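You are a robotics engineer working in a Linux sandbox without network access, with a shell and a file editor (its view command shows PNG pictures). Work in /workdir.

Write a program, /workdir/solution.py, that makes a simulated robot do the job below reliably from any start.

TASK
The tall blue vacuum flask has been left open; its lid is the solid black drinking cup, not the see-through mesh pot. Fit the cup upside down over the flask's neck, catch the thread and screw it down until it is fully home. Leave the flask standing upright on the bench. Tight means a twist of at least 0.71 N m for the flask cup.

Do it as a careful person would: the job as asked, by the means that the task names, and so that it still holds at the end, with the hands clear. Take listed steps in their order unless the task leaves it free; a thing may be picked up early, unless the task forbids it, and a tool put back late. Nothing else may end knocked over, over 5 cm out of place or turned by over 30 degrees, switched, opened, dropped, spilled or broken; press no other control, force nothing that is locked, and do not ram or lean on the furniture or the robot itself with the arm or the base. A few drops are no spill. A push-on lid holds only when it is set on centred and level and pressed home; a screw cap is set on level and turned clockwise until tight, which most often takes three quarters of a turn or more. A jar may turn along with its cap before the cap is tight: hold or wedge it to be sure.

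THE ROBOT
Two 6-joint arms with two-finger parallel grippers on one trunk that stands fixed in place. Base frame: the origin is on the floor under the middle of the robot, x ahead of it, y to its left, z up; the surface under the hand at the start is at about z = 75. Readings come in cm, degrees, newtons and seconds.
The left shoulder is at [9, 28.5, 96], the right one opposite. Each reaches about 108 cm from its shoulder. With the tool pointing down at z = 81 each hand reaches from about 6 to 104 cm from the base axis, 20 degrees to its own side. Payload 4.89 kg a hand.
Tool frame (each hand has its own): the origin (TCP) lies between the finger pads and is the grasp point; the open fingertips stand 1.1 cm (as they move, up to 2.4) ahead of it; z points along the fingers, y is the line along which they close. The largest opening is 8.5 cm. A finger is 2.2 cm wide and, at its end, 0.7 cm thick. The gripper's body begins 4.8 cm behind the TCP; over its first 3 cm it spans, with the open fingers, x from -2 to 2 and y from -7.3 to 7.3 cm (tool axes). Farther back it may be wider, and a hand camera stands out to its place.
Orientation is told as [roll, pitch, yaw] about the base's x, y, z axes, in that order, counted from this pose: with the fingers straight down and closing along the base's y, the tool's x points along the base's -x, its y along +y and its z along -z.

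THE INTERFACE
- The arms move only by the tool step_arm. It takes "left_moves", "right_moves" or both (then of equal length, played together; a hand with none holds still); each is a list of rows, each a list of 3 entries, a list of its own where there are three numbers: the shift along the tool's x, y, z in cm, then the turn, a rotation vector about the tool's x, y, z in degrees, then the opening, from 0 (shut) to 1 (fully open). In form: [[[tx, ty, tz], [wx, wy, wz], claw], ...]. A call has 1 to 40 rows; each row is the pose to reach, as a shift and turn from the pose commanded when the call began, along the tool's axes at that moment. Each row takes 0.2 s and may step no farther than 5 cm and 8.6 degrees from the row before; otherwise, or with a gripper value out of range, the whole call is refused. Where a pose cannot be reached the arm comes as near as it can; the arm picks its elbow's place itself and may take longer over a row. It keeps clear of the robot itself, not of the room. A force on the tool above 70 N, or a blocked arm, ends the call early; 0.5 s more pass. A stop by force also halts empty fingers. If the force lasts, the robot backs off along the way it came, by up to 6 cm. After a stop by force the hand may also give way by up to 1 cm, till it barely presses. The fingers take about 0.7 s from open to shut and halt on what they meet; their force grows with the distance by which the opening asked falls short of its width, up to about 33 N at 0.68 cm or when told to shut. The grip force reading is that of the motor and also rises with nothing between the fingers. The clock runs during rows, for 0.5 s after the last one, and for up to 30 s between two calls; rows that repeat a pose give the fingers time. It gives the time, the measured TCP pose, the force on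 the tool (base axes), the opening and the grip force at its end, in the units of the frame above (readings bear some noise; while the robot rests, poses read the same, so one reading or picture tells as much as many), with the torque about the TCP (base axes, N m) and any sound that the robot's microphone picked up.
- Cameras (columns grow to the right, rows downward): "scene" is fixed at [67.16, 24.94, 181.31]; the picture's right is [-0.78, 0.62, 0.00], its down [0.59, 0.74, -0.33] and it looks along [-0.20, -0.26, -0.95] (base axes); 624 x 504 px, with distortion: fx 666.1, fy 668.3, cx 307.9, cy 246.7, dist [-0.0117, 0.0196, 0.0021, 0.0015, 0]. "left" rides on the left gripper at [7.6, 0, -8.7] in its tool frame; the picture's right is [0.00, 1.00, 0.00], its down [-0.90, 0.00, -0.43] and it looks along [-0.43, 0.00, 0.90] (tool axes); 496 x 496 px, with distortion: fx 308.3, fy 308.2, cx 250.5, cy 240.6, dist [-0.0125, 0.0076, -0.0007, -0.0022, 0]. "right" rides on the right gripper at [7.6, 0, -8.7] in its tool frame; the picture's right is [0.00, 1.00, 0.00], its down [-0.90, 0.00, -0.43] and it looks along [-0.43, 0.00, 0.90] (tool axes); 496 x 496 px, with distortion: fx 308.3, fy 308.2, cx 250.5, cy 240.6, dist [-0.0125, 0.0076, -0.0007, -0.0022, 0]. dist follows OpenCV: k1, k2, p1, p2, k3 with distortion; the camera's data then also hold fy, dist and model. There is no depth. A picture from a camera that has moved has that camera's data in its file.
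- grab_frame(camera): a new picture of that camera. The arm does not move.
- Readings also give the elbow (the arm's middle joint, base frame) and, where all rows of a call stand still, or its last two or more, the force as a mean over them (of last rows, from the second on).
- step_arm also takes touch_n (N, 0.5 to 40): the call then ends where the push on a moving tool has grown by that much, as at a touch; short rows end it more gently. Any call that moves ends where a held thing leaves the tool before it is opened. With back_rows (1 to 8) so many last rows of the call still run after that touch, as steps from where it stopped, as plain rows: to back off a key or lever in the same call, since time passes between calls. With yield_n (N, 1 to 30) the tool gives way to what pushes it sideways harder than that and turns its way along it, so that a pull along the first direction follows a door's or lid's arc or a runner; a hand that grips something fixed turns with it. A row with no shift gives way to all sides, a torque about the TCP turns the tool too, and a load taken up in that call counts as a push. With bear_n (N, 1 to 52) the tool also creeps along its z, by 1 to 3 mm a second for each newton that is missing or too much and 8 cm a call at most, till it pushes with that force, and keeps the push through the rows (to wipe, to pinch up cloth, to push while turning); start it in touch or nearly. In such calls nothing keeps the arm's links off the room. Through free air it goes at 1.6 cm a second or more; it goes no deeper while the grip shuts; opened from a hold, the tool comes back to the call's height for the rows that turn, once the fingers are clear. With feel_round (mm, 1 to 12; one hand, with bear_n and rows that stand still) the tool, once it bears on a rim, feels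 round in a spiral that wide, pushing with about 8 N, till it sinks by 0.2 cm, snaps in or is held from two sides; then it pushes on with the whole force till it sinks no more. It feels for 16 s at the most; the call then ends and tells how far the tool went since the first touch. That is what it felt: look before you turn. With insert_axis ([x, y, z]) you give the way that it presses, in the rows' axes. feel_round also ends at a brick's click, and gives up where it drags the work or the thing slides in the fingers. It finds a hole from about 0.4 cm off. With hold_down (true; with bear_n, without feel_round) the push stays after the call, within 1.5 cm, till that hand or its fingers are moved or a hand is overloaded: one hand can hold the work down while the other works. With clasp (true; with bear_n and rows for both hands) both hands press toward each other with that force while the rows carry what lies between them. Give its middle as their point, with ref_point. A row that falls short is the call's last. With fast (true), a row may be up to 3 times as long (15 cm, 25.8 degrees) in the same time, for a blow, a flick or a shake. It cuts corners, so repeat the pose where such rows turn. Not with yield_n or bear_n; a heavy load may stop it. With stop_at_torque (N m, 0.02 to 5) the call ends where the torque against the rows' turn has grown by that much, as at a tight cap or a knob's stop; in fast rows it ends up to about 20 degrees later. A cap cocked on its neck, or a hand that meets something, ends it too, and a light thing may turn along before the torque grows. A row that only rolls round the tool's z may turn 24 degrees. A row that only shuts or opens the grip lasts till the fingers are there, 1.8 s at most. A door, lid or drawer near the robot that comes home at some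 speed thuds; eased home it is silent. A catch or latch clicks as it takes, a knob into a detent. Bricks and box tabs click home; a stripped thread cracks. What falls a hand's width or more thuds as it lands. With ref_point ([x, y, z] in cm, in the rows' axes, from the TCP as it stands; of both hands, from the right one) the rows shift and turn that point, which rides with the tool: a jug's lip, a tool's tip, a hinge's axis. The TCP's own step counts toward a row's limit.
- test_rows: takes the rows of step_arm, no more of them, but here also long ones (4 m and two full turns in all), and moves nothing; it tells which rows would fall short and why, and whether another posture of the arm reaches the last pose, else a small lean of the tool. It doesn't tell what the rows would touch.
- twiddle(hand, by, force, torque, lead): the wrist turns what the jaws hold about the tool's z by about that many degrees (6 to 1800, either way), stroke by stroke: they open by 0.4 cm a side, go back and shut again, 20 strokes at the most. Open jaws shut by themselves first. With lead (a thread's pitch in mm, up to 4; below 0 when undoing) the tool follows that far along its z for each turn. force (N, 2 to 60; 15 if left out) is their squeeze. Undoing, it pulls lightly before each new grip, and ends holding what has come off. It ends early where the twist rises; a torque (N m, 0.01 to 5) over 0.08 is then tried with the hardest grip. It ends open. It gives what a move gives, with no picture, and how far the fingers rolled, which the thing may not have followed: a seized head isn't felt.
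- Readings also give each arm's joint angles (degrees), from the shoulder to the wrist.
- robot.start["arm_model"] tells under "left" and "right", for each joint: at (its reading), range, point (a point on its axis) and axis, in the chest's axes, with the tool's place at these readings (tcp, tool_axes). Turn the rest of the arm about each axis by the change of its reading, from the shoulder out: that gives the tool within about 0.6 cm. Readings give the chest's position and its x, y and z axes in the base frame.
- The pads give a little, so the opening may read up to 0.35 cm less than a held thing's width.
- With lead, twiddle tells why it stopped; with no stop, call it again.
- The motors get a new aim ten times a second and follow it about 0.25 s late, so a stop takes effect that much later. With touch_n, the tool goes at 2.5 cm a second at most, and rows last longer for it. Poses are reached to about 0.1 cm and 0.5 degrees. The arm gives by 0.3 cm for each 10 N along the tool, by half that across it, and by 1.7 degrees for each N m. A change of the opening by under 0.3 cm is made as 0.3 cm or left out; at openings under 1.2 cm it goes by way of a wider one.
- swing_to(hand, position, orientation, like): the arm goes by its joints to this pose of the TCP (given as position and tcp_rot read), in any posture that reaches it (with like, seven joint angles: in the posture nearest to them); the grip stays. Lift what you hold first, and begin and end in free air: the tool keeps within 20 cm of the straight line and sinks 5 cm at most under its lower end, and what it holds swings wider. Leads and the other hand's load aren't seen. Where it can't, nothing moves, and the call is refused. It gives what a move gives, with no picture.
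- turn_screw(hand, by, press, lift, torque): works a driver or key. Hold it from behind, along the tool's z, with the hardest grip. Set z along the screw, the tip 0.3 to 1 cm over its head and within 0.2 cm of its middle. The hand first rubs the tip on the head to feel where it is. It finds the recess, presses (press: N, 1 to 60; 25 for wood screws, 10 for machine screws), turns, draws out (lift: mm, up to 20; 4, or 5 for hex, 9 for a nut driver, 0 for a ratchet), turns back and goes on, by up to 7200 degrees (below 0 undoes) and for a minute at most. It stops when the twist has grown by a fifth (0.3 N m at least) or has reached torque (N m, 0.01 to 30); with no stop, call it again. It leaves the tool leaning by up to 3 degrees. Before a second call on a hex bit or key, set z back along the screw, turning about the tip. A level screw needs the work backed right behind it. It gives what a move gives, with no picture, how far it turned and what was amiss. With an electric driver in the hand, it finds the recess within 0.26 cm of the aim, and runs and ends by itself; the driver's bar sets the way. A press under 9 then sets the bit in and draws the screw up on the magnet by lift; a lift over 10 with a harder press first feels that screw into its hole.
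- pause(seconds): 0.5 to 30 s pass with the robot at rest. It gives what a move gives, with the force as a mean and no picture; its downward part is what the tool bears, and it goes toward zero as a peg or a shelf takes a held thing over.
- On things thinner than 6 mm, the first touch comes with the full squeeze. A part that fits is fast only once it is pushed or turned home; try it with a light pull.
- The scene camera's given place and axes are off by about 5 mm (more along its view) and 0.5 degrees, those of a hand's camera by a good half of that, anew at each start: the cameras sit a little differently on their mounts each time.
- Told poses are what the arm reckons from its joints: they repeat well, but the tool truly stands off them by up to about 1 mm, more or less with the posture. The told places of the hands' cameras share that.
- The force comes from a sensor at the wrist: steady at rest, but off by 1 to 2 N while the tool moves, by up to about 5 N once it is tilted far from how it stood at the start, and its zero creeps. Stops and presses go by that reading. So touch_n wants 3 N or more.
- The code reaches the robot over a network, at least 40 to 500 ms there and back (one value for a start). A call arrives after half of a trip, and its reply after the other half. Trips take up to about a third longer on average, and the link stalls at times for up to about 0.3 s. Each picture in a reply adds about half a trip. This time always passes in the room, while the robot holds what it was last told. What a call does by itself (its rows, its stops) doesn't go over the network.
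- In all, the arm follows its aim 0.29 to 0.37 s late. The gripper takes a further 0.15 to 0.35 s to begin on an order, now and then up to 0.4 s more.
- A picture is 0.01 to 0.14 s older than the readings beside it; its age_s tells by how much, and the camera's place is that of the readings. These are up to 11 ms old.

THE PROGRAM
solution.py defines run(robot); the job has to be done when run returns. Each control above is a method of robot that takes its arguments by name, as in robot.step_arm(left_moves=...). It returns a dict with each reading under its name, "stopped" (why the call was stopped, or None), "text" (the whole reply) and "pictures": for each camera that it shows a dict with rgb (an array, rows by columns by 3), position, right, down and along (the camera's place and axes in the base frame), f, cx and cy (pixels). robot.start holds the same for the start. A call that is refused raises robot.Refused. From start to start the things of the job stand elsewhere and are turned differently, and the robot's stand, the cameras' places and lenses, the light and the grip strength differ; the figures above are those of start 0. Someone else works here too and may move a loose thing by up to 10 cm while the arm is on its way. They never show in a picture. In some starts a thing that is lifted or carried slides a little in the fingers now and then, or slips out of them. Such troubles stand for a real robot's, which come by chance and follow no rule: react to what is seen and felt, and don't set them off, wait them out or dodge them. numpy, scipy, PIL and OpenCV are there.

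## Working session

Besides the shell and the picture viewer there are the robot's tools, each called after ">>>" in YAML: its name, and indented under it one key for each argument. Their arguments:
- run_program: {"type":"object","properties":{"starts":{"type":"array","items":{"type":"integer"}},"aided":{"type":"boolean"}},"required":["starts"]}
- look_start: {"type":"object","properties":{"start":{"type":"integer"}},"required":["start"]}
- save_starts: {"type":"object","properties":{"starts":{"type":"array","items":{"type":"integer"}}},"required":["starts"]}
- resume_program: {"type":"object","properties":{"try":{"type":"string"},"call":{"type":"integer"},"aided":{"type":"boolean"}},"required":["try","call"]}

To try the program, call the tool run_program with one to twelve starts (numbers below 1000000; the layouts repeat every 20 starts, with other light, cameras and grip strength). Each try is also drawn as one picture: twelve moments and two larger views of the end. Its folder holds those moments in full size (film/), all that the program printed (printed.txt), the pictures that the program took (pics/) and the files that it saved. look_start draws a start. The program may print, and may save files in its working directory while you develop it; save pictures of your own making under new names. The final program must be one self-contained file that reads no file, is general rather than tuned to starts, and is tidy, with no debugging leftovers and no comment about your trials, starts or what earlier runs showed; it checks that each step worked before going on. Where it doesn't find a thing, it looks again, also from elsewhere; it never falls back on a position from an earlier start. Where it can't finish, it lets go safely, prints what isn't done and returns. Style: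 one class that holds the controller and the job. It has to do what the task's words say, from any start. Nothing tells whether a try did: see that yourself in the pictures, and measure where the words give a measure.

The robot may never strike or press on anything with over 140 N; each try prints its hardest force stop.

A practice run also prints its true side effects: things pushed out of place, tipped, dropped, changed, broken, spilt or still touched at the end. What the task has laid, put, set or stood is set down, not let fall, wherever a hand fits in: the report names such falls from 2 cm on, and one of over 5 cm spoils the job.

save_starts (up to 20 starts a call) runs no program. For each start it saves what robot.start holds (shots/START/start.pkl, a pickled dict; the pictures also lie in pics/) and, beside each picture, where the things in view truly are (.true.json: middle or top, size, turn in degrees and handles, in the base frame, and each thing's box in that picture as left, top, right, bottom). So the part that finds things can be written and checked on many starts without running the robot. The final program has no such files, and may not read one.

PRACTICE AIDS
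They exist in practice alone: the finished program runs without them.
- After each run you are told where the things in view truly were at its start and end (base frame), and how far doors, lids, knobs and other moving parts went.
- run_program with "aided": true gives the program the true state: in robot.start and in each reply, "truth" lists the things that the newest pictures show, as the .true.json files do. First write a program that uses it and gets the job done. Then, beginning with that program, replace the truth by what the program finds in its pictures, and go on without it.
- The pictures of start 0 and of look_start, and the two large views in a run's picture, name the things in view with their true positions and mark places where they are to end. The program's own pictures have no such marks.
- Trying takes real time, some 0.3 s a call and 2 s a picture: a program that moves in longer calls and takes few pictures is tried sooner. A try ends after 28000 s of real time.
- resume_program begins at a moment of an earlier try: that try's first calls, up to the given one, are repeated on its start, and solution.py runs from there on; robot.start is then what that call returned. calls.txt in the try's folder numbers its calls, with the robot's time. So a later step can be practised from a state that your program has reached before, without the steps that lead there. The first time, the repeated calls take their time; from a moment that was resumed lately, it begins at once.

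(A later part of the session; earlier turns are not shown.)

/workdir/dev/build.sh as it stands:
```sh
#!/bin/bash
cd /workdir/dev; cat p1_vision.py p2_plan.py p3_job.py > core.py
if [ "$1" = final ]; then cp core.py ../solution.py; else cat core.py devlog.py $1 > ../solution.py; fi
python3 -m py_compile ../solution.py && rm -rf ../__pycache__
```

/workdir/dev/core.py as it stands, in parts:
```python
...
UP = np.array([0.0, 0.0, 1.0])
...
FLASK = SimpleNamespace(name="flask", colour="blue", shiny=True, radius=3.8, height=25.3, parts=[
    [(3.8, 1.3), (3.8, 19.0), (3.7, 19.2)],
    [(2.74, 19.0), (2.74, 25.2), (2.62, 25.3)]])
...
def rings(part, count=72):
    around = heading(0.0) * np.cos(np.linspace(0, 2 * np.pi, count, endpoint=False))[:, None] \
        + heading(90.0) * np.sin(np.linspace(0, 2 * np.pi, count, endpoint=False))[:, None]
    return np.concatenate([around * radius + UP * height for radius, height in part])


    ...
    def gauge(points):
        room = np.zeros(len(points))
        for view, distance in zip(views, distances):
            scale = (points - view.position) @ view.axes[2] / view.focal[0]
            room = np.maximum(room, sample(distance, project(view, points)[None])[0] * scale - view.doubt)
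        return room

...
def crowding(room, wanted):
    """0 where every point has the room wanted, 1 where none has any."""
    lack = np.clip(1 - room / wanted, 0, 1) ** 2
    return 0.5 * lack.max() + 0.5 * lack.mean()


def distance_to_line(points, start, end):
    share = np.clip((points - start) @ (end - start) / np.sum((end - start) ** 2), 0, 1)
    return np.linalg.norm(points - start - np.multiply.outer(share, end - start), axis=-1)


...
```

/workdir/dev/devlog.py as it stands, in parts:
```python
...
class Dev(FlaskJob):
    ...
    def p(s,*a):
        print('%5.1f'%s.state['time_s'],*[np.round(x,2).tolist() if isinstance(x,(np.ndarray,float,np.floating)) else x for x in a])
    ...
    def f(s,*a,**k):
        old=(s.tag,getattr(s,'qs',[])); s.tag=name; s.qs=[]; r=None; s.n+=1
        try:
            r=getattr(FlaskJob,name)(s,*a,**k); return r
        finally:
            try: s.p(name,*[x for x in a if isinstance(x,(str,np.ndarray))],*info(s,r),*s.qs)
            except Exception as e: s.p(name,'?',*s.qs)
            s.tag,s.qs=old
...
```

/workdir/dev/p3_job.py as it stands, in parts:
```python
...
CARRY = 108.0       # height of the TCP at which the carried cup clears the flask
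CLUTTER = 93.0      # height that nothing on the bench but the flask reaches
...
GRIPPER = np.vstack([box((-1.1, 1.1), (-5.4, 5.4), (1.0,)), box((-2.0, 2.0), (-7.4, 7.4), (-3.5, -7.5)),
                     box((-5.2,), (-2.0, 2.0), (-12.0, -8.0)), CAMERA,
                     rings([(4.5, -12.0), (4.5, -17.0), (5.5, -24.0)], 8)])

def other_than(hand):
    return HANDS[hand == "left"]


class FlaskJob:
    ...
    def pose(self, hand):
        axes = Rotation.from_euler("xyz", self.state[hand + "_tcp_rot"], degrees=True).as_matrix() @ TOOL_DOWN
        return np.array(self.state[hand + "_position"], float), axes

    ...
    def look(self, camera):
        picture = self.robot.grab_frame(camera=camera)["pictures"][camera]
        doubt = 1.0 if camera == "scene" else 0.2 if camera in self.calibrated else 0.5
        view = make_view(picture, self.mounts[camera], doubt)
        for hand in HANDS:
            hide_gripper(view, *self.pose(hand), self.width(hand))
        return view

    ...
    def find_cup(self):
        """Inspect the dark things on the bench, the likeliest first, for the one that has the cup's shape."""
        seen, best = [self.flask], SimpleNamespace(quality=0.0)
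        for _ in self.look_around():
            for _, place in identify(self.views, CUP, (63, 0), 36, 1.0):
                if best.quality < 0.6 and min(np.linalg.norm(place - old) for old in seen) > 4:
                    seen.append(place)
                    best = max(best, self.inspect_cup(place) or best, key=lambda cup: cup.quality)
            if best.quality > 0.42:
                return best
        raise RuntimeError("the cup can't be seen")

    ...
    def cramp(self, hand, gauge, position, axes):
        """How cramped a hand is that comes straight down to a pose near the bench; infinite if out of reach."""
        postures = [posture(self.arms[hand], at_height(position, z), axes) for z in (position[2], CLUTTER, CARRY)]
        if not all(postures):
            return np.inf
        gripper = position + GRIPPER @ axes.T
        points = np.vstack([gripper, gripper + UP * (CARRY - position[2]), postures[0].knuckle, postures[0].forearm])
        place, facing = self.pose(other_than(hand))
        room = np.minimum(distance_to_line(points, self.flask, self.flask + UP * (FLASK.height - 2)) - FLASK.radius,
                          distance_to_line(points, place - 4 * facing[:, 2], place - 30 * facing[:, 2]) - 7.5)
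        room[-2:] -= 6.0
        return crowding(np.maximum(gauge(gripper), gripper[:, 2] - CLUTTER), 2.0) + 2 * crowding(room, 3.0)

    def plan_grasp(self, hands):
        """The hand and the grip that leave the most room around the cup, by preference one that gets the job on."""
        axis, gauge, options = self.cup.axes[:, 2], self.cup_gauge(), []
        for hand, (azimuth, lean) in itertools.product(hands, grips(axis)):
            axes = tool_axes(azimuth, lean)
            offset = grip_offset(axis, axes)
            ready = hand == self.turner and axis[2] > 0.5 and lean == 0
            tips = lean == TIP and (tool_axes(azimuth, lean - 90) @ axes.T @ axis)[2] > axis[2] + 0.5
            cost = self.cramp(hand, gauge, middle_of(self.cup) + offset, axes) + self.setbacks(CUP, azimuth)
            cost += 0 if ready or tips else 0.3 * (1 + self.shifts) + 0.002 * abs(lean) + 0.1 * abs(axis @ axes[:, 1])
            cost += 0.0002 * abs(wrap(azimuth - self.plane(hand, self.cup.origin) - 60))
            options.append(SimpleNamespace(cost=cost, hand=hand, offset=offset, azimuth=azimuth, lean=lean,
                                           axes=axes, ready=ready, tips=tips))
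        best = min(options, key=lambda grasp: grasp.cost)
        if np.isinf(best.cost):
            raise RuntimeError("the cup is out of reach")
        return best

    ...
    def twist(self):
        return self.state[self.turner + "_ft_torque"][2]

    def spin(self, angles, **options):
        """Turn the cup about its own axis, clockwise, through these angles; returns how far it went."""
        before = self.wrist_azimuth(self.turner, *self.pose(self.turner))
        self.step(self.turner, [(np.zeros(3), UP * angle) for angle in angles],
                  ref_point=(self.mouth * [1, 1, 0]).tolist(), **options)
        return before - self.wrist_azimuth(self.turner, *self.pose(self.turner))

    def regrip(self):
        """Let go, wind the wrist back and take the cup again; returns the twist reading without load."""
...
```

>>> run_program:
  starts: [41,44,47,52,54,56]
  aided: true

```text
start 41: the program ran to its end; ended at 590 s after 276 calls; force stops 0; side effects: none; picture: runs/018_start41/film.png
truly, at the start (base frame, cm): vacuum flask middle [65.1, 18.0, 87.6], turned -90.0 degrees; rubber stamp middle [46.0, 42.0, 78.9], turned -100.0 degrees; ink pad middle [50.0, 30.0, 75.8], turned -90.0 degrees; pen pot middle [48.0, 14.0, 79.9], turned 90.0 degrees; marker pen middle [68.0, 34.0, 75.9], turned 110.0 degrees
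truly, at the end (base frame, cm): vacuum flask middle [65.0, 18.1, 87.6], turned -95.0 degrees; packing carton back flap middle [57.5, -25.6, 86.8], turned to 4.0 degrees (shut -90.0, open 60.0); flask cup middle [65.0, 18.1, 98.2], turned -129.0 degrees; rubber stamp middle [46.0, 42.0, 78.9], turned -100.0 degrees; packing carton left flap middle [68.7, -38.8, 86.3], turned to 7.0 degrees (shut -90.0, open 60.0)
truly, parts that move: packing carton right flap turns from -90 (shut) to 60 (open) degrees: 5 at the start, 5 to 5 on the way, 5 at the end; packing carton back flap turns from -90 (shut) to 60 (open) degrees: 4 at the start, 4 to 4 on the way, 4 at the end; packing carton left flap turns from -90 (shut) to 60 (open) degrees: 7 at the start, 7 to 7 on the way, 7 at the end; packing carton front flap turns from -90 (shut) to 60 (open) degrees: 6 at the start, 6 to 6 on the way, 6 at the end
.9, -0.88, 75.0] [60.07, -1.96, 78.3] [0.0, 0.0, 1.0] q 0.81 true [60.0, -2.0, 78.3] 90.0 0
 57.7 plan_grasp right 50 0.0 0.01 True False
 57.7 plan_hold -100.0 False
 80.1 hold_flask [0.06, 0.0] 7.32 0.92/0.03 0.99/0.03 1.00/0.03
 80.1 plan_grasp right 50 0.0 0.01 True False
 98.9 pick_cup 7.32 7.36 0.62/0.18 0.61/0.01 0.72/0.16
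102.5 take_cup mouth[ 0.07 -0.    3.73] true[ 0.03 -0.    3.85] tilt 0
105.8 MOVED  flask cup [60.6, -0.7, 107.5] [67.4, 6.5, 78.7] 90
105.8 SOUND : thud
108.4 DROP ([67.4, 6.5, 78.7], 90)
Setback: emulated slip.
139.7 capped False
159.7 inspect_flask right [0.04, -0.03] 0.81/0.83 0.80/0.86 0.86/0.67
174.9 inspect_flask left [0.07, 0.0] 0.94/0.76 0.90/0.58 0.89/0.59
194.7 inspect_cup [47.46, 15.17, 75.0] [47.53, 14.35, 78.7] [-0.99, 0.16, 0.0] q 0.27 true [67.4, 6.5, 78.7] 135.0 90
216.9 inspect_cup [67.51, 7.15, 75.0] [67.49, 6.51, 78.7] [0.71, 0.71, 0.0] q 0.8 true [67.4, 6.5, 78.7] 135.0 90
216.9 plan_grasp right 44.98 15.0 0.34 False False
216.9 plan_rest [51.38, -2.35, 78.7] [-0.13, -0.22, -0.97]
237.5 pick_cup 8.52 7.36 0.87/0.02 0.86/0.07 0.65/0.11
267.8 set_down right [51.0, -3.0, 78.6]
285.3 capped False
304.2 inspect_flask right [0.04, -0.0] 0.83/0.84 0.77/0.84 0.91/0.67
319.2 inspect_flask left [0.08, 0.01] 0.99/0.74 0.89/0.56 0.92/0.58
340.9 inspect_cup [51.4, -2.06, 75.0] [51.02, -2.99, 78.7] [-0.5, -0.86, 0.0] q 0.86 true [51.0, -3.0, 78.6] -30.0 90
340.9 plan_grasp left 59.7 35.0 0.01 False True
340.9 plan_rest [45.0, -3.0, 79.27] [0.14, 0.81, -0.57]
360.4 pick_cup 7.36 8.52 0.88/0.10 0.85/0.09 0.76/0.04
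391.6 set_down left [45.0, -2.8, 78.3]
409.1 capped False
428.4 inspect_flask right [0.04, 0.01] 0.83/0.83 0.77/0.83 0.88/0.67
442.8 inspect_flask left [0.09, 0.01] 0.99/0.52 0.91/0.62 0.91/0.61
464.6 inspect_cup [43.91, -1.51, 75.0] [45.04, -2.77, 78.3] [0.0, 0.0, 1.0] q 0.87 true [45.0, -2.8, 78.3] 119.0 0
464.6 plan_grasp right 90 0.0 0.0 True False
464.6 plan_hold -100.0 False
484.1 hold_flask [0.11, 0.01] 7.32 0.96/0.03 0.99/0.04 1.00/0.03
484.1 plan_grasp right 90 0.0 0.0 True False
502.0 pick_cup 7.32 7.24 0.94/0.06 0.99/0.02 0.96/0.02
505.6 take_cup mouth[0.07 0.   3.67] true[0.07 0.02 3.85] tilt 0
511.6 aim_cup [-0.01, -0.08] mouth[ 0.12 -0.    3.58] true[0.05 0.01 3.88] tilt 0
518.1 seat_cup 20.56 touc>20.56[0.02 0.03] bear>20.56[-0.01  0.02]
559.8 screw_cup 1.1 19.92 200:0.08 137:-0.40 3:0.44 4:0.60 4:0.78 3:0.94 3:1.11
577.5 capped True
Done: the cup is screwed home on the flask with 1.10 N m.
590.4 end

start 44: the program ran to its end; ended at 918 s after 366 calls; force stops 0; side effects: none; picture: runs/018_start44/film.png
truly, at the start (base frame, cm): vacuum flask middle [60.2, 7.6, 87.6], turned -31.0 degrees; pen pot middle [48.0, 9.0, 79.9], turned 90.0 degrees; ink pad middle [50.0, 25.0, 75.8], turned -90.0 degrees; packing carton back flap middle [57.5, -30.6, 86.8], turned to 4.0 degrees (shut -90.0, open 60.0); rubber stamp middle [46.0, 37.0, 78.9], turned -100.0 degrees; packing carton right flap middle [67.3, -16.4, 86.3], turned to 5.0 degrees (shut -90.0, open 60.0); marker pen middle [68.0, 29.0, 75.9], turned 110.0 degrees; flask cup middle [60.0, -7.0, 78.3], turned 90.0 degrees
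truly, at the end (base frame, cm): vacuum flask middle [60.2, 7.6, 87.6], turned -47.0 degrees; packing carton back flap middle [57.5, -30.7, 86.8], turned to 4.0 degrees (shut -90.0, open 60.0); flask cup middle [60.2, 7.6, 98.2], turned -83.0 degrees; rubber stamp middle [46.0, 37.0, 78.9], turned -100.0 degrees; packing carton left flap middle [68.7, -44.0, 86.3], turned to 7.0 degrees (shut -90.0, open 60.0); ink pad middle [50.0, 25.0, 75.8], turned -90.0 degrees
truly, parts that move: packing carton back flap turns from -90 (shut) to 60 (open) degrees: 4 at the start, 4 to 4 on the way, 4 at the end; packing carton right flap turns from -90 (shut) to 60 (open) degrees: 5 at the start, 0.8 to 5 on the way, 0.8 at the end; packing carton left flap turns from -90 (shut) to 60 (open) degrees: 7 at the start, 7 to 7 on the way, 7 at the end; packing carton front flap turns from -90 (shut) to 60 (open) degrees: 6 at the start, 6 to 6 on the way, 6 at the end
5.0] [47.82, 9.19, 78.3] [0.0, 0.0, 1.0] q 0.26 true [65.7, -13.1, 78.3] -1.0 180
399.6 inspect_cup [66.06, -13.78, 75.0] [65.63, -13.05, 78.3] [0.0, 0.0, -1.0] q 0.55 true [65.7, -13.1, 78.3] -1.0 180
422.8 inspect_cup [53.47, 23.4, 75.0] [53.11, 23.55, 78.7] [-0.01, 1.0, 0.0] q 0.4 true [65.7, -13.1, 78.3] -1.0 180
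449.2 inspect_cup [28.31, 1.24, 75.0] [27.17, 0.34, 78.7] [0.11, 0.99, 0.0] q 0.12 true [65.7, -13.1, 78.3] -1.0 180
449.2 plan_grasp right 260 35.0 0.27 False True
449.2 plan_rest [45.17, -12.96, 78.7] [-0.14, 0.81, -0.57]
473.5 pick_cup 8.52 7.29 0.65/0.10 0.85/0.14 0.68/0.06
495.8 MOVED set_down flask cup [45.0, -11.8, 78.9] [45.3, -12.1, 78.7] 90
503.7 set_down right [45.3, -12.1, 78.7]
523.7 capped False
546.8 inspect_flask right [-0.01, -0.01] 1.00/0.66 0.99/0.54 0.86/0.62
565.0 inspect_flask left [0.03, 0.03] 1.00/0.72 0.91/0.55 0.99/0.59
589.4 inspect_cup [48.08, 8.93, 75.0] [47.71, 9.4, 78.7] [-0.23, -0.97, 0.0] q 0.25 true [45.3, -12.1, 78.7] 10.0 90
614.5 inspect_cup [45.3, -13.02, 75.0] [45.26, -12.08, 78.7] [-0.18, 0.98, 0.0] q 0.85 true [45.3, -12.1, 78.7] 10.0 90
614.5 plan_grasp left 280.14 35.0 0.02 False True
614.5 plan_rest [45.0, -18.0, 79.27] [-0.14, -0.81, -0.57]
639.7 pick_cup 7.23 8.52 0.93/0.07 0.99/0.05 0.87/0.06
664.2 MOVED set_down pen pot [48.0, 9.0, 79.9] [48.1, 8.2, 79.9] 0
664.2 STOP set_down stopped in row 12 (left hand): the arm was blocked (forearm on something outside); the commanded pose is now t
666.0 MOVED set_down flask cup [45.4, -18.3, 78.9] [45.4, -18.3, 78.3] 0
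673.9 set_down left [45.4, -18.3, 78.3]
693.9 capped False
718.0 inspect_flask right [-0.02, -0.02] 1.00/0.64 0.98/0.47 0.87/0.50
736.6 inspect_flask left [0.04, 0.04] 1.00/0.70 0.88/0.62 0.98/0.45
762.4 inspect_cup [45.44, -18.3, 75.0] [45.37, -18.28, 78.3] [0.0, 0.0, 1.0] q 0.89 true [45.4, -18.3, 78.3] 158.0 0
762.4 plan_grasp right 70 0.0 0.0 True False
762.4 plan_hold -95.0 False
787.7 hold_flask [0.04, 0.04] 7.35 0.97/0.10 0.99/0.02 0.99/0.06
787.7 plan_grasp right 70 0.0 0.0 True False
808.7 pick_cup 7.35 7.35 0.59/0.09 0.78/0.05 0.86/0.02
813.1 take_cup mouth[ 0.   -0.    3.69] true[-0.01 -0.    3.81] tilt 0
820.8 aim_cup [-0.01, -0.0] mouth[0.07 0.   3.54] true[0.08 0.06 3.81] tilt 0
827.9 seat_cup 20.57 touc>20.58[0.05 0.08] bear>20.57[ 0.   -0.02]
881.6 screw_cup 0.96 19.88 200:0.05 138:-0.46 2:0.43 4:0.58 3:0.73 3:0.77 3:0.65 3:0.45 2:0.73 3:0.93
902.2 capped True
Done: the cup is screwed home on the flask with 0.96 N m.
917.4 end

start 47: the program ran to its end; ended at 663 s after 282 calls; force stops 0; side effects: none; picture: runs/018_start47/film.png
truly, at the start (base frame, cm): vacuum flask middle [77.4, 18.7, 87.6], turned 175.0 degrees; packing carton right flap middle [67.3, -16.4, 86.3], turned to 5.0 degrees (shut -90.0, open 60.0); packing carton back flap middle [57.5, -30.6, 86.8], turned to 4.0 degrees (shut -90.0, open 60.0); flask cup middle [60.0, -7.0, 78.3], turned 90.0 degrees; packing carton front flap middle [78.7, -29.4, 86.7], turned to 6.0 degrees (shut -90.0, open 60.0); pen pot middle [48.0, 9.0, 79.9], turned 90.0 degrees; white tub lid middle [80.0, 5.0, 82.9], turned 90.0 degrees; packing carton middle [68.0, -30.0, 78.1], turned 93.0 degrees; packing carton left flap middle [68.7, -43.8, 86.3], turned to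 7.0 degrees (shut -90.0, open 60.0)
truly, at the end (base frame, cm): vacuum flask middle [77.5, 18.6, 87.6], turned 163.0 degrees; packing carton back flap middle [57.5, -30.6, 86.8], turned to 4.0 degrees (shut -90.0, open 60.0); rubber stamp middle [46.0, 37.0, 78.9], turned -100.0 degrees; packing carton left flap middle [68.7, -43.8, 86.3], turned to 7.0 degrees (shut -90.0, open 60.0); job card middle [50.0, 51.0, 75.0], turned -94.0 degrees
truly, parts that move: packing carton right flap turns from -90 (shut) to 60 (open) degrees: 5 at the start, 5 to 5 on the way, 5 at the end; packing carton back flap turns from -90 (shut) to 60 (open) degrees: 4 at the start, 4 to 4 on the way, 4 at the end; packing carton front flap turns from -90 (shut) to 60 (open) degrees: 6 at the start, 6 to 6 on the way, 6 at the end; packing carton left flap turns from -90 (shut) to 60 (open) degrees: 7 at the start, 7 to 7 on the way, 7 at the end
cup mouth[-0.02 -0.    3.79] true[-0.05 -0.07  3.8 ] tilt 0
 99.2 MOVED  flask cup [62.8, -3.1, 107.7] [55.4, -12.2, 78.3] 180
 99.2 SOUND : thud
101.9 DROP ([55.4, -12.2, 78.3], 180)
Setback: emulated slip.
118.5 capped False
138.6 inspect_flask left [0.04, 0.01] 0.80/0.55 0.85/0.71 0.82/0.54
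158.3 inspect_flask right [0.02, 0.03] 0.95/0.77 0.84/1.35 0.79/0.34
181.1 inspect_cup [47.36, 9.09, 75.0] [47.8, 9.27, 78.7] [0.98, -0.21, 0.0] q 0.29 true [55.4, -12.2, 78.3] -142.0 180
205.2 inspect_cup [53.0, -13.0, 75.0] [55.42, -12.23, 78.3] [0.0, 0.0, -1.0] q 0.58 true [55.4, -12.2, 78.3] -142.0 180
226.5 inspect_cup [52.55, 26.31, 75.0] [53.05, 26.6, 78.7] [-0.03, 1.0, 0.0] q 0.4 true [55.4, -12.2, 78.3] -142.0 180
250.6 inspect_cup [29.0, 0.0, 75.0] [28.56, -0.5, 78.7] [0.05, -1.0, 0.0] q 0.09 true [55.4, -12.2, 78.3] -142.0 180
250.6 plan_grasp left 340 35.0 0.01 False True
250.6 plan_rest [45.48, -11.16, 78.7] [-0.41, -0.71, -0.57]
273.7 pick_cup 7.32 8.51 0.65/0.05 0.89/0.07 0.54/0.13
296.1 MOVED set_down flask cup [44.9, -12.2, 78.7] [45.2, -12.3, 78.7] 90
303.6 set_down left [45.2, -12.3, 78.7]
317.8 capped False
337.0 inspect_flask left [0.03, 0.02] 0.81/0.52 0.85/0.71 0.84/0.53
356.0 inspect_flask right [0.03, 0.04] 0.92/0.78 0.80/1.29 0.80/0.56
379.4 inspect_cup [45.67, -11.69, 75.0] [45.26, -12.32, 78.7] [-0.51, -0.86, 0.0] q 0.91 true [45.2, -12.3, 78.7] -30.0 90
379.4 plan_grasp right 59.34 35.0 0.0 False True
379.4 plan_rest [45.0, -9.0, 79.27] [0.14, 0.81, -0.57]
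399.9 pick_cup 8.51 7.35 0.90/0.09 0.87/0.08 0.84/0.03
433.2 set_down right [45.1, -8.9, 78.3]
447.3 capped False
466.5 inspect_flask left [0.05, -0.01] 0.79/0.54 0.90/0.71 0.80/0.65
485.5 inspect_flask right [0.04, 0.05] 0.90/0.75 0.80/1.05 0.80/0.59
509.2 inspect_cup [43.86, -9.0, 75.0] [45.18, -8.93, 78.3] [0.0, 0.0, 1.0] q 0.89 true [45.1, -8.9, 78.3] -162.0 0
509.2 plan_grasp left 20 0.0 0.0 True False
509.2 plan_hold 65.0 True
509.2 plan_grasp left 20 0.0 0.0 True False
531.0 pick_cup 7.24 8.51 0.69/0.08 0.63/0.08 0.90/0.02
535.0 take_cup mouth[0.03 0.   3.74] true[0.04 0.02 3.83] tilt 0
563.1 hold_flask [-0.06, 0.05] 7.32 0.67/0.43 0.73/0.15 0.77/0.03
570.9 aim_cup [0.0, 0.02] mouth[0.05 0.   3.8 ] true[ 0.03 -0.01  3.82] tilt 1
578.0 seat_cup 20.3 touc>20.31[-0.03 -0.03] bear>20.30[ 0.   -0.01]
629.1 screw_cup 1.0 19.88 200:0.08 136:-0.30 3:0.40 4:0.58 4:0.78 3:0.64 3:0.54 3:0.81 3:0.95 3:1.00
646.2 capped True
Done: the cup is screwed home on the flask with 1.00 N m.
663.0 end

start 52: the program ran to its end; ended at 369 s after 153 calls; force stops 0; side effects: none; picture: runs/018_start52/film.png
truly, at the start (base frame, cm): vacuum flask middle [48.0, 6.4, 87.6], turned -5.0 degrees; packing carton right flap middle [57.3, -21.4, 86.3], turned to 5.0 degrees (shut -90.0, open 60.0); packing carton back flap middle [47.5, -35.6, 86.8], turned to 4.0 degrees (shut -90.0, open 60.0); packing carton front flap middle [68.7, -34.4, 86.7], turned to 6.0 degrees (shut -90.0, open 60.0); packing carton left flap middle [58.7, -48.8, 86.3], turned to 7.0 degrees (shut -90.0, open 60.0); flask cup middle [50.0, -12.0, 78.3], turned 90.0 degrees; packing carton middle [58.0, -35.0, 78.1], turned 93.0 degrees; pen pot middle [38.0, 4.0, 79.9], turned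 90.0 degrees
truly, at the end (base frame, cm): vacuum flask middle [48.0, 6.3, 87.6], turned -9.0 degrees; packing carton back flap middle [47.5, -35.6, 86.8], turned to 4.0 degrees (shut -90.0, open 60.0); packing carton left flap middle [58.7, -48.8, 86.3], turned to 7.0 degrees (shut -90.0, open 60.0); flask cup middle [48.0, 6.3, 98.2], turned -105.0 degrees; packing carton right flap middle [57.3, -21.4, 86.3], turned to 5.0 degrees (shut -90.0, open 60.0); rubber stamp middle [36.0, 32.0, 78.9], turned -100.0 degrees; packing carton front flap middle [68.7, -34.4, 86.7], turned to 6.0 degrees (shut -90.0, open 60.0); job card middle [40.0, 46.0, 75.0], turned -94.0 degrees; packing carton middle [58.0, -35.0, 78.1], turned 93.0 degrees
truly, parts that move: packing carton right flap turns from -90 (shut) to 60 (open) degrees: 5 at the start, 5 to 5 on the way, 5 at the end; packing carton back flap turns from -90 (shut) to 60 (open) degrees: 4 at the start, 4 to 4 on the way, 4 at the end; packing carton front flap turns from -90 (shut) to 60 (open) degrees: 6 at the start, 6 to 6 on the way, 6 at the end; packing carton left flap turns from -90 (shut) to 60 (open) degrees: 7 at the start, 7 to 7 on the way, 7 at the end
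 23.4 inspect_flask right [0.01, -0.03] 0.93/0.52 0.91/0.52 0.74/0.56
 41.7 inspect_flask left [0.11, -0.08] 0.95/0.71 0.95/0.65 0.95/0.67
 68.5 inspect_cup [50.33, -12.08, 75.0] [50.01, -12.05, 78.3] [0.0, 0.0, 1.0] q 0.87 true [50.0, -12.0, 78.3] 90.0 0
 68.5 plan_grasp right 50 0.0 0.01 True False
 68.5 plan_hold -95.0 False
 93.9 hold_flask [0.04, -0.07] 7.33 0.96/0.15 0.98/0.06 1.00/0.05
 93.9 plan_grasp right 50 0.0 0.01 True False
114.7 pick_cup 7.33 7.37 0.80/0.05 0.66/0.05 0.76/0.06
119.0 take_cup mouth[-0.07 -0.    3.81] true[-0.14 -0.02  3.86] tilt 0
123.1 MOVED  flask cup [50.0, -10.1, 107.5] [48.5, -9.8, 78.3] 0
123.1 SOUND : thud
125.9 DROP ([48.5, -9.8, 78.3], 0)
Setback: emulated slip.
160.7 capped False
183.8 inspect_flask right [-0.0, -0.02] 0.99/0.52 0.90/0.61 0.77/0.71
201.5 inspect_flask left [0.12, -0.05] 0.91/0.56 0.99/0.68 0.94/0.62
227.3 inspect_cup [48.45, -9.75, 75.0] [48.52, -9.82, 78.3] [0.0, 0.0, 1.0] q 0.86 true [48.5, -9.8, 78.3] 109.0 0
227.3 plan_grasp right 60 0.0 0.0 True False
227.3 plan_hold -95.0 False
249.6 hold_flask [0.01, -0.04] 7.37 0.95/0.15 0.98/0.09 1.00/0.07
249.6 plan_grasp right 60 0.0 0.0 True False
269.4 pick_cup 7.37 7.25 0.87/0.07 0.71/0.07 0.76/0.08
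273.7 take_cup mouth[0.09 0.   3.73] true[-0.03  0.01  3.85] tilt 0
281.5 aim_cup [0.01, -0.02] mouth[0.   0.   3.47] true[-0.01  0.06  3.82] tilt 0
288.5 seat_cup 20.65 touc>20.66[ 0.07 -0.01] bear>20.65[0.01 0.03]
333.2 screw_cup 0.97 19.88 200:0.06 137:-0.44 2:0.39 4:0.65 4:0.81 3:0.97
354.1 capped True
Done: the cup is screwed home on the flask with 0.97 N m.
368.6 end

start 54: the program ran to its end; ended at 720 s after 298 calls; force stops 0; side effects: none; picture: runs/018_start54/film.png
truly, at the start (base frame, cm): vacuum flask middle [62.3, -0.6, 87.6], turned -164.0 degrees; packing carton back flap middle [57.5, -35.6, 86.8], turned to 4.0 degrees (shut -90.0, open 60.0); packing carton right flap middle [67.3, -21.4, 86.3], turned to 5.0 degrees (shut -90.0, open 60.0); pen pot middle [48.0, 4.0, 79.9], turned 90.0 degrees
truly, at the end (base frame, cm): vacuum flask middle [62.4, -0.5, 87.6], turned -175.0 degrees; packing carton back flap middle [57.4, -36.8, 86.8], turned to 4.0 degrees (shut -90.0, open 60.0); rubber stamp middle [46.0, 32.0, 78.9], turned -100.0 degrees; packing carton right flap middle [66.8, -23.2, 86.3], turned to -5.2 degrees (shut -90.0, open 60.0); packing carton left flap middle [69.1, -49.6, 86.3], turned to 6.8 degrees (shut -90.0, open 60.0)
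truly, parts that move: packing carton back flap turns from -90 (shut) to 60 (open) degrees: 4 at the start, 4 to 4 on the way, 4 at the end; packing carton right flap turns from -90 (shut) to 60 (open) degrees: 5 at the start, -5.2 to 5 on the way, -5.2 at the end; packing carton front flap turns from -90 (shut) to 60 (open) degrees: 6 at the start, 6 to 6.1 on the way, 6.1 at the end; packing carton left flap turns from -90 (shut) to 60 (open) degrees: 7 at the start, 6.8 to 7 on the way, 6.8 at the end
up [61.3, -8.0, 107.6] [59.4, -19.2, 78.3] 180
122.2 MOVED  packing carton [68.0, -35.0, 78.1] [67.9, -35.9, 78.1] 0
122.2 SOUND : thud
125.0 DROP ([59.4, -19.2, 78.3], 180)
Setback: emulated slip.
159.0 capped False
181.0 inspect_flask right [-0.03, 0.01] 1.00/0.60 0.91/0.75 0.90/0.43
198.8 inspect_flask left [-0.03, 0.03] 0.96/0.47 0.96/0.52 1.00/0.58
225.0 inspect_cup [48.12, 3.96, 75.0] [47.57, 3.73, 78.7] [-0.5, 0.87, 0.0] q 0.26 true [59.4, -19.2, 78.3] -68.0 180
247.3 inspect_cup [58.87, -20.12, 75.0] [59.34, -19.11, 78.3] [0.0, 0.0, -1.0] q 0.53 true [59.4, -19.2, 78.3] -68.0 180
269.4 inspect_cup [53.46, 18.28, 75.0] [53.08, 18.44, 78.7] [-1.0, -0.01, 0.0] q 0.32 true [59.4, -19.2, 78.3] -68.0 180
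294.9 inspect_cup [28.35, 1.81, 75.0] [27.23, 2.19, 78.7] [0.05, -1.0, 0.0] q 0.13 true [59.4, -19.2, 78.3] -68.0 180
294.9 plan_grasp left 310 35.0 0.01 False True
294.9 plan_rest [44.83, -17.04, 78.7] [0.14, -0.81, -0.57]
318.6 pick_cup 7.33 8.51 0.57/0.15 0.76/0.17 0.46/0.06
344.3 MOVED set_down flask cup [45.0, -18.1, 78.7] [45.4, -18.0, 78.7] 90
352.5 set_down left [45.4, -18.0, 78.7]
371.4 capped False
392.5 inspect_flask right [-0.03, 0.01] 1.00/0.63 0.94/0.67 0.89/0.52
410.2 inspect_flask left [-0.04, 0.03] 0.99/0.76 0.93/0.56 0.98/0.58
435.0 inspect_cup [45.06, -17.39, 75.0] [45.34, -17.98, 78.7] [0.18, -0.98, 0.0] q 0.94 true [45.4, -18.0, 78.7] 10.0 90
435.0 plan_grasp right 100.51 35.0 0.0 False True
435.0 plan_rest [45.0, -15.0, 79.27] [0.14, 0.81, -0.57]
457.2 pick_cup 8.51 7.36 0.80/0.11 1.00/0.07 0.75/0.00
492.1 set_down right [45.0, -15.0, 78.3]
510.9 capped False
532.0 inspect_flask right [-0.02, 0.02] 0.99/0.61 0.92/0.65 0.87/0.49
549.5 inspect_flask left [-0.05, 0.03] 0.98/0.79 0.94/0.54 1.00/0.58
574.3 inspect_cup [44.48, -14.94, 75.0] [44.95, -14.89, 78.3] [0.0, 0.0, 1.0] q 0.92 true [45.0, -15.0, 78.3] 93.0 0
574.3 plan_grasp right 80 0.0 0.0 True False
574.3 plan_hold -120.0 False
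597.3 hold_flask [-0.04, 0.02] 7.33 0.95/0.10 0.97/0.05 0.93/0.02
597.3 plan_grasp right 80 0.0 0.0 True False
617.7 pick_cup 7.33 7.36 0.96/0.05 0.92/0.08 0.94/0.01
621.9 take_cup mouth[0.12 0.   3.74] true[0.15 0.02 3.82] tilt 0
628.9 aim_cup [-0.07, 0.08] mouth[ 0.13 -0.    3.61] true[0.02 0.06 3.79] tilt 0
635.9 seat_cup 20.52 touc>20.52[ 0.04 -0.02] bear>20.52[0.   0.02]
685.4 screw_cup 0.88 19.83 200:0.07 137:-0.42 2:0.43 4:0.57 5:0.31 3:0.69 3:0.65 3:0.87 3:0.71
705.0 capped True
Done: the cup is screwed home on the flask with 0.88 N m.
720.2 end

start 56: the program ran to its end; ended at 592 s after 266 calls; force stops 0; side effects: none; picture: runs/018_start56/film.png
truly, at the start (base frame, cm): vacuum flask middle [55.1, 5.8, 87.6], turned -53.0 degrees; packing carton right flap middle [57.3, -16.4, 86.3], turned to 5.0 degrees (shut -90.0, open 60.0); packing carton back flap middle [47.5, -30.5, 86.8], turned to 4.0 degrees (shut -90.0, open 60.0); pen pot middle [38.0, 9.0, 79.9], turned 90.0 degrees; flask cup middle [50.0, -7.0, 78.3], turned 90.0 degrees
truly, at the end (base frame, cm): vacuum flask middle [55.0, 5.9, 87.6], turned -58.0 degrees; packing carton back flap middle [47.5, -30.5, 86.8], turned to 4.0 degrees (shut -90.0, open 60.0); packing carton left flap middle [58.7, -43.8, 86.3], turned to 7.0 degrees (shut -90.0, open 60.0); flask cup middle [55.0, 5.9, 98.2], turned -92.0 degrees; rubber stamp middle [36.0, 37.0, 78.9], turned -100.0 degrees; packing carton right flap middle [57.3, -16.4, 86.3], turned to 5.0 degrees (shut -90.0, open 60.0); packing carton front flap middle [68.7, -29.4, 86.7], turned to 6.0 degrees (shut -90.0, open 60.0); ink pad middle [40.0, 25.0, 75.8], turned -90.0 degrees; job card middle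 [40.0, 51.0, 75.0], turned -94.0 degrees
truly, parts that move: packing carton right flap turns from -90 (shut) to 60 (open) degrees: 5 at the start, 5 to 5 on the way, 5 at the end; packing carton back flap turns from -90 (shut) to 60 (open) degrees: 4 at the start, 4 to 4 on the way, 4 at the end; packing carton front flap turns from -90 (shut) to 60 (open) degrees: 6 at the start, 6 to 6 on the way, 6 at the end; packing carton left flap turns from -90 (shut) to 60 (open) degrees: 7 at the start, 7 to 7 on the way, 7 at the end
2/0.46 0.71/0.67 0.86/0.52
 62.2 inspect_cup [49.94, -6.92, 75.0] [49.93, -7.02, 78.3] [0.0, 0.0, 1.0] q 0.89 true [50.0, -7.0, 78.3] 90.0 0
 62.2 plan_grasp right 50 0.0 0.01 True False
 62.2 plan_hold -105.0 False
 85.7 hold_flask [0.02, 0.01] 7.17 0.96/0.16 0.97/0.12 1.00/0.12
 85.7 plan_grasp right 50 0.0 0.01 True False
105.1 pick_cup 7.17 7.36 0.81/0.02 0.59/0.08 0.85/0.20
109.0 take_cup mouth[-0.01  0.    3.78] true[0.   0.01 3.85] tilt 0
112.7 MOVED  flask cup [51.1, -3.5, 107.6] [43.1, 1.4, 78.3] 180
112.7 MOVED  pen pot [38.0, 9.0, 79.9] [37.0, 9.4, 79.9] 0
112.7 SOUND : thud
115.3 DROP ([43.1, 1.4, 78.3], 180)
Setback: emulated slip.
148.1 capped False
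167.8 inspect_flask right [-0.01, 0.0] 0.96/0.55 0.90/0.50 0.89/0.46
183.5 inspect_flask left [-0.02, 0.01] 0.99/0.76 0.85/0.72 1.00/0.56
207.1 inspect_cup [43.16, 0.26, 75.0] [43.14, 1.32, 78.3] [0.0, 0.0, -1.0] q 0.73 true [43.1, 1.4, 78.3] 10.0 180
207.1 plan_grasp right 90 35.0 0.0 False True
207.1 plan_rest [36.17, -20.04, 78.7] [-0.14, -0.81, -0.57]
228.2 pick_cup 8.51 7.25 0.60/0.06 0.64/0.08 0.40/0.19
256.7 set_down right [35.9, -21.0, 78.7]
274.7 capped False
294.2 inspect_flask right [-0.02, 0.01] 0.96/0.56 0.90/0.50 0.91/0.68
309.9 inspect_flask left [-0.03, 0.0] 0.99/0.79 0.81/0.55 1.00/0.53
331.1 inspect_cup [35.73, -21.46, 75.0] [35.81, -21.08, 78.7] [-0.18, -0.98, 0.0] q 0.87 true [35.9, -21.0, 78.7] -10.0 90
331.1 plan_grasp right 79.37 35.0 0.0 False True
331.1 plan_rest [36.0, -9.0, 79.27] [0.14, 0.81, -0.57]
351.2 pick_cup 8.51 7.25 0.97/0.02 0.95/0.07 0.82/0.06
384.0 set_down right [36.0, -9.0, 78.3]
402.2 capped False
421.6 inspect_flask right [-0.01, 0.0] 0.96/0.51 0.93/0.63 0.88/0.44
437.2 inspect_flask left [-0.03, -0.0] 0.98/0.78 0.84/0.74 0.99/0.34
460.5 inspect_cup [35.9, -8.93, 75.0] [35.94, -9.05, 78.3] [0.0, 0.0, 1.0] q 0.92 true [36.0, -9.0, 78.3] 159.0 0
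460.5 plan_grasp right 90 0.0 0.0 True False
460.5 plan_hold -105.0 False
480.6 hold_flask [0.0, -0.01] 7.17 0.96/0.08 0.96/0.07 0.96/0.05
480.6 plan_grasp right 90 0.0 0.0 True False
499.3 pick_cup 7.17 7.31 0.96/0.11 0.94/0.05 0.92/0.04
503.1 take_cup mouth[0.06 0.   3.71] true[0.03 0.03 3.8 ] tilt 0
509.3 aim_cup [-0.07, -0.04] mouth[ 0.14 -0.    3.46] true[-0.01  0.01  3.84] tilt 0
515.9 seat_cup 20.65 touc>20.65[0.05 0.02] bear>20.65[-0.02 -0.03]
559.9 screw_cup 1.04 19.87 200:0.08 138:-0.44 2:0.46 4:0.59 4:0.82 3:0.85 3:1.04
578.4 capped True
Done: the cup is screwed home on the flask with 1.04 N m.
592.1 end
```

```bash
cd /workdir/dev; python3 - <<'E'
def sub(s,a,b,new):
    i=s.index(a); j=s.index(b,i); return s[:i]+new+s[j:]
def rep(s,a,b):
    assert s.count(a)==1,a; return s.replace(a,b)
s=open('p3_job.py').read()
s=sub(s,"        gripper = position + GRIPPER @ axes.T","    def plan_grasp",'''        low = np.vstack([position + GRIPPER @ axes.T, postures[0].knuckle + JOINT, postures[0].forearm + JOINT])
        points = np.vstack([low, low + UP * (CARRY - position[2])])
        place, facing = self.pose(other_than(hand))
        room = np.minimum(distance_to_line(points, self.flask, self.flask + UP * (FLASK.height - 2)) - FLASK.radius,
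                          distance_to_line(points, place - 4 * facing[:, 2], place - 30 * facing[:, 2]) - 7.5)
        return crowding(np.maximum(gauge(low), low[:, 2] - CLUTTER), 2.0) + 2 * crowding(room, 3.0)

''')
s=rep(s,"\n\ndef other_than","JOINT = rings([(7.0, 0.0), (4.5, -6.0)], 8)\n\n\ndef other_than")
s=rep(s,"if best.quality > 0.42:","if best.quality > 0.45:")
open('p3_job.py','w').write(s)
E
cat > x2.py <<'E'


def _screw(s):
    def yaw():
        s.look('scene'); c,f=s.T.get('flask cup',{}),s.T.get('vacuum flask',{}); return c.get('yaw'),f.get('yaw'),c.get('centre')
    z=s.regrip()
    for b in (2,6,18,30):
        s.spin(np.arange(1,11)*5.,bear_n=b); s.p('free',b,s.twist()-z,s.state[s.turner+'_force'])
    z=s.regrip(); s.spin(np.arange(1,41)*5.,bear_n=6,stop_at_torque=.22)
    for i in range(9):
        s.spin([2,4,4,4],bear_n=18); t=s.twist()-z; s.p('t',t,yaw())
        if t>.95: break
    z=s.regrip(); s.p('regripped',yaw())
    for i in range(7):
        s.spin([1,2,2,2],bear_n=18); t=s.twist()-z; s.p('t',t,yaw())
        if t>1.1: break
    return t
Dev.screw_cup=_screw
E
./build.sh x2.py
```

```text
(no output)
```

>>> run_program:
  starts: [54,44]
  aided: true

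```text
start 54: the program ran to its end; ended at 1155 s after 439 calls; force stops 0; side effects: flask is still touched; flask/cap is still touched; picture: runs/019_start54/film.png
truly, at the start (base frame, cm): vacuum flask middle [62.3, -0.6, 87.6], turned -164.0 degrees; packing carton back flap middle [57.5, -35.6, 86.8], turned to 4.0 degrees (shut -90.0, open 60.0); packing carton right flap middle [67.3, -21.4, 86.3], turned to 5.0 degrees (shut -90.0, open 60.0); pen pot middle [48.0, 4.0, 79.9], turned 90.0 degrees
truly, at the end (base frame, cm): vacuum flask middle [62.2, 3.0, 87.7], turned -69.0 degrees; flask cup middle [62.1, 2.8, 98.2], turned -39.0 degrees; pen pot middle [48.0, 4.0, 79.9], turned 90.0 degrees; white tub lid middle [80.0, 0.0, 82.9], turned 90.0 degrees; white parts tub middle [80.0, 0.0, 79.0], turned 90.0 degrees; packing carton right flap middle [67.3, -21.4, 86.3], turned to 5.0 degrees (shut -90.0, open 60.0); marker pen middle [68.0, 24.0, 75.9], turned 110.0 degrees; ink pad middle [50.0, 20.0, 75.8], turned -90.0 degrees; rubber stamp middle [46.0, 32.0, 78.9], turned -100.0 degrees; packing carton back flap middle [57.5, -35.6, 86.8], turned to 4.0 degrees (shut -90.0, open 60.0); packing carton middle [68.0, -35.0, 78.1], turned 93.0 degrees; packing carton front flap middle [78.7, -34.4, 86.7], turned to 6.0 degrees (shut -90.0, open 60.0); wiping cloth middle [91.8, 30.2, 75.1], its own corners [[104.3, 20.4, 75.1], [101.8, 42.0, 75.1], [80.0, 39.6, 75.1], [82.4, 18.0, 75.1]], 100% lying open
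truly, parts that move: packing carton back flap turns from -90 (shut) to 60 (open) degrees: 4 at the start, 4 to 4 on the way, 4 at the end; packing carton right flap turns from -90 (shut) to 60 (open) degrees: 5 at the start, 5 to 5 on the way, 5 at the end; packing carton front flap turns from -90 (shut) to 60 (open) degrees: 6 at the start, 6 to 6 on the way, 6 at the end; packing carton left flap turns from -90 (shut) to 60 (open) degrees: 7 at the start, 7 to 7 on the way, 7 at the end
2.2, 1.8, 87.7] 1
968.4 MOVED  flask cup [62.1, 1.5, 98.2] [62.3, 2.0, 98.2] 1
974.2 MOVED  flask cup [62.3, 2.0, 98.2] [62.0, 1.3, 98.2] 1
Setback: the right arm fell short of its aim.
979.5 MOVED  vacuum flask [62.0, 1.5, 87.7] [62.1, 1.9, 87.6] 0
979.5 MOVED  flask cup [62.0, 1.2, 98.3] [62.1, 1.9, 98.2] 0
While withdrawing: the right arm fell short of its aim.
991.6 capped True
991.6 plan_hold -125.0 False
1011.1 hold_flask [-0.37, -0.51] 7.23 0.43/0.72 0.74/0.70 0.71/0.78
1028.0 MOVED  flask cup [62.0, 2.0, 98.2] [61.9, 1.7, 98.2] 1
1030.9 free 2 1.04 [0.3, 6.6, 0.6]
1033.8 MOVED  vacuum flask [61.9, 1.7, 87.7] [61.6, 1.6, 87.7] 0
1033.8 free 6 0.59 [0.0, 0.1, 6.0]
1036.7 free 18 0.79 [-0.7, 0.2, 17.8]
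1039.7 MOVED  vacuum flask [61.9, 1.6, 87.7] [62.2, 1.7, 87.7] 0
1039.7 free 30 1.13 [0.6, 9.3, 29.3]
1042.0 MOVED  vacuum flask [62.2, 1.7, 87.7] [62.3, 2.0, 87.7] 1
1042.0 MOVED  flask cup [62.2, 1.7, 98.2] [62.3, 2.2, 98.2] 1
1047.7 MOVED  vacuum flask [62.3, 2.0, 87.7] [61.7, 1.9, 87.8] 2
1047.7 MOVED  flask cup [62.3, 2.2, 98.2] [61.3, 1.9, 98.3] 2
Setback: the right arm fell short of its aim.
1050.8 MOVED  flask cup [61.3, 1.9, 98.3] [61.0, 2.0, 98.3] 3
1053.1 MOVED  vacuum flask [61.5, 2.0, 87.8] [62.2, 2.1, 87.7] 0
1053.1 MOVED  flask cup [61.0, 2.0, 98.3] [62.1, 2.1, 98.2] 0
While withdrawing: the right arm fell short of its aim.
1063.6 capped True
1063.6 plan_hold -125.0 False
1066.6 hold_flask [-0.57, -0.71] 8.48
Setback: the left arm fell short of its aim.
1089.2 capped True
1089.2 plan_hold -75.0 True
1113.0 hold_flask [0.08, -0.54] 7.3 0.43/0.91 0.70/0.61 0.69/0.48
1129.7 MOVED  flask cup [62.2, 2.1, 98.2] [62.2, 1.8, 98.2] 1
1132.6 MOVED  vacuum flask [62.2, 2.0, 87.7] [62.2, 1.7, 87.7] 0
1132.6 free 2 0.69 [-0.1, -0.8, 2.1]
1135.5 free 6 1.05 [-1.6, -0.6, 4.7]
1138.4 MOVED  vacuum flask [62.2, 1.9, 87.7] [62.4, 2.4, 87.7] 1
1138.4 free 18 1.22 [-17.5, 1.9, 16.5]
1141.4 MOVED  vacuum flask [62.4, 2.4, 87.7] [62.8, 2.4, 87.8] 3
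1141.4 free 30 0.57 [-12.5, 9.6, 28.8]
1144.2 MOVED  vacuum flask [62.8, 2.4, 87.8] [62.3, 2.7, 87.7] 2
1144.2 MOVED  flask cup [62.6, 1.9, 98.3] [62.1, 2.4, 98.3] 2
1150.0 MOVED  flask cup [62.1, 2.4, 98.3] [62.0, 2.0, 98.3] 3
Setback: the right arm fell short of its aim.
1154.7 MOVED  vacuum flask [62.1, 2.5, 87.8] [62.2, 3.0, 87.7] 1
1154.7 MOVED  flask cup [61.9, 2.0, 98.3] [62.1, 2.8, 98.2] 1
While withdrawing: the right arm fell short of its aim.
Not done: the cup is not screwed tight on the flask.
1154.7 end

start 44: the program ran to its end; ended at 3365 s after 1278 calls; force stops 0; side effects: none; picture: runs/019_start44/film.png
truly, at the start (base frame, cm): vacuum flask middle [60.2, 7.6, 87.6], turned -31.0 degrees; pen pot middle [48.0, 9.0, 79.9], turned 90.0 degrees; ink pad middle [50.0, 25.0, 75.8], turned -90.0 degrees; packing carton back flap middle [57.5, -30.6, 86.8], turned to 4.0 degrees (shut -90.0, open 60.0); rubber stamp middle [46.0, 37.0, 78.9], turned -100.0 degrees; packing carton right flap middle [67.3, -16.4, 86.3], turned to 5.0 degrees (shut -90.0, open 60.0); marker pen middle [68.0, 29.0, 75.9], turned 110.0 degrees; flask cup middle [60.0, -7.0, 78.3], turned 90.0 degrees
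truly, at the end (base frame, cm): vacuum flask middle [60.2, 10.0, 87.6], turned -153.0 degrees; packing carton back flap middle [57.5, -30.6, 86.8], turned to 4.0 degrees (shut -90.0, open 60.0); flask cup middle [60.2, 10.0, 98.2], turned 111.0 degrees; rubber stamp middle [46.0, 37.0, 78.9], turned -100.0 degrees; packing carton left flap middle [68.7, -43.8, 86.3], turned to 7.0 degrees (shut -90.0, open 60.0); ink pad middle [50.0, 25.0, 75.8], turned -90.0 degrees
truly, parts that move: packing carton back flap turns from -90 (shut) to 60 (open) degrees: 4 at the start, 4 to 4 on the way, 4 at the end; packing carton right flap turns from -90 (shut) to 60 (open) degrees: 5 at the start, 5 to 5 on the way, 5 at the end; packing carton left flap turns from -90 (shut) to 60 (open) degrees: 7 at the start, 7 to 7 on the way, 7 at the end; packing carton front flap turns from -90 (shut) to 60 (open) degrees: 6 at the start, 6 to 6 on the way, 6 at the end
.23 true [60.2, 10.0, 98.2] 111.0 0
2538.9 inspect_cup [53.32, 23.25, 75.0] [53.09, 23.54, 78.7] [-0.01, 1.0, 0.0] q 0.35 true [60.2, 10.0, 98.2] 111.0 0
2563.5 inspect_cup [28.12, 11.69, 75.0] [27.88, 10.69, 78.7] [-1.0, -0.0, 0.0] q 0.09 true [60.2, 10.0, 98.2] 111.0 0
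2591.4 inspect_cup [29.37, 1.94, 75.0] [29.51, 0.88, 78.7] [0.07, -1.0, 0.0] q 0.09 true [60.2, 10.0, 98.2] 111.0 0
2629.4 inspect_cup [77.52, 4.55, 75.0] [78.36, 3.99, 78.7] [1.0, 0.0, 0.0] q 0.12 true [60.2, 10.0, 98.2] 111.0 0
2652.6 inspect_cup [29.03, -24.46, 75.0] [27.98, -26.73, 78.7] [-1.0, -0.01, 0.0] q 0.19 true [60.2, 10.0, 98.2] 111.0 0
Setback: the cup can't be seen.
2745.3 capped False
2796.0 inspect_flask right [-0.04, -0.02] 0.55/1.63 0.60/1.49 0.58/1.22
2814.7 inspect_flask left [0.03, 0.03] 0.62/1.71 0.51/1.66 0.62/1.53
2839.8 inspect_cup [48.07, 8.92, 75.0] [46.84, 9.21, 78.7] [0.7, 0.71, 0.0] q 0.21 true [60.2, 10.0, 98.2] 111.0 0
2863.1 inspect_cup [53.36, 23.05, 75.0] [53.01, 23.58, 78.7] [-1.0, -0.04, 0.0] q 0.29 true [60.2, 10.0, 98.2] 111.0 0
2887.9 inspect_cup [28.13, 11.71, 75.0] [27.96, 11.12, 78.7] [0.05, 1.0, 0.0] q 0.09 true [60.2, 10.0, 98.2] 111.0 0
2914.8 inspect_cup [29.33, 1.99, 75.0] [28.04, 0.86, 78.7] [0.06, -1.0, 0.0] q 0.1 true [60.2, 10.0, 98.2] 111.0 0
2951.3 inspect_cup [77.49, 4.55, 75.0] [77.78, 3.55, 78.7] [-0.01, 1.0, 0.0] q 0.13 true [60.2, 10.0, 98.2] 111.0 0
2975.3 inspect_cup [29.0, -25.0, 75.0] [27.97, -25.91, 78.7] [0.06, -1.0, 0.0] q 0.17 true [60.2, 10.0, 98.2] 111.0 0
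Setback: the cup can't be seen.
3062.9 capped False
3114.2 inspect_flask right [-0.03, 0.0] 0.55/1.78 0.61/1.00 0.58/1.25
3133.0 inspect_flask left [0.04, 0.03] 0.64/1.71 0.53/1.66 0.65/1.84
3159.1 inspect_cup [48.05, 8.91, 75.0] [47.38, 9.05, 78.7] [-0.9, 0.43, 0.0] q 0.22 true [60.2, 10.0, 98.2] 111.0 0
3183.8 inspect_cup [53.61, 22.86, 75.0] [53.19, 23.45, 78.7] [-0.03, 1.0, 0.0] q 0.3 true [60.2, 10.0, 98.2] 111.0 0
3208.6 inspect_cup [28.29, 11.68, 75.0] [27.99, 11.07, 78.7] [0.05, 1.0, 0.0] q 0.09 true [60.2, 10.0, 98.2] 111.0 0
3236.1 inspect_cup [29.36, 2.0, 75.0] [28.02, 1.0, 78.7] [0.05, 1.0, 0.0] q 0.09 true [60.2, 10.0, 98.2] 111.0 0
3271.0 inspect_cup [77.46, 4.68, 75.0] [78.8, 4.34, 78.3] [0.0, 0.0, 1.0] q 0.12 true [60.2, 10.0, 98.2] 111.0 0
3294.7 inspect_cup [29.03, -24.56, 75.0] [27.97, -24.83, 78.7] [-1.0, -0.01, 0.0] q 0.18 true [60.2, 10.0, 98.2] 111.0 0
Setback: the cup can't be seen.
Not done: the cup is not screwed tight on the flask.
3365.2 end
```

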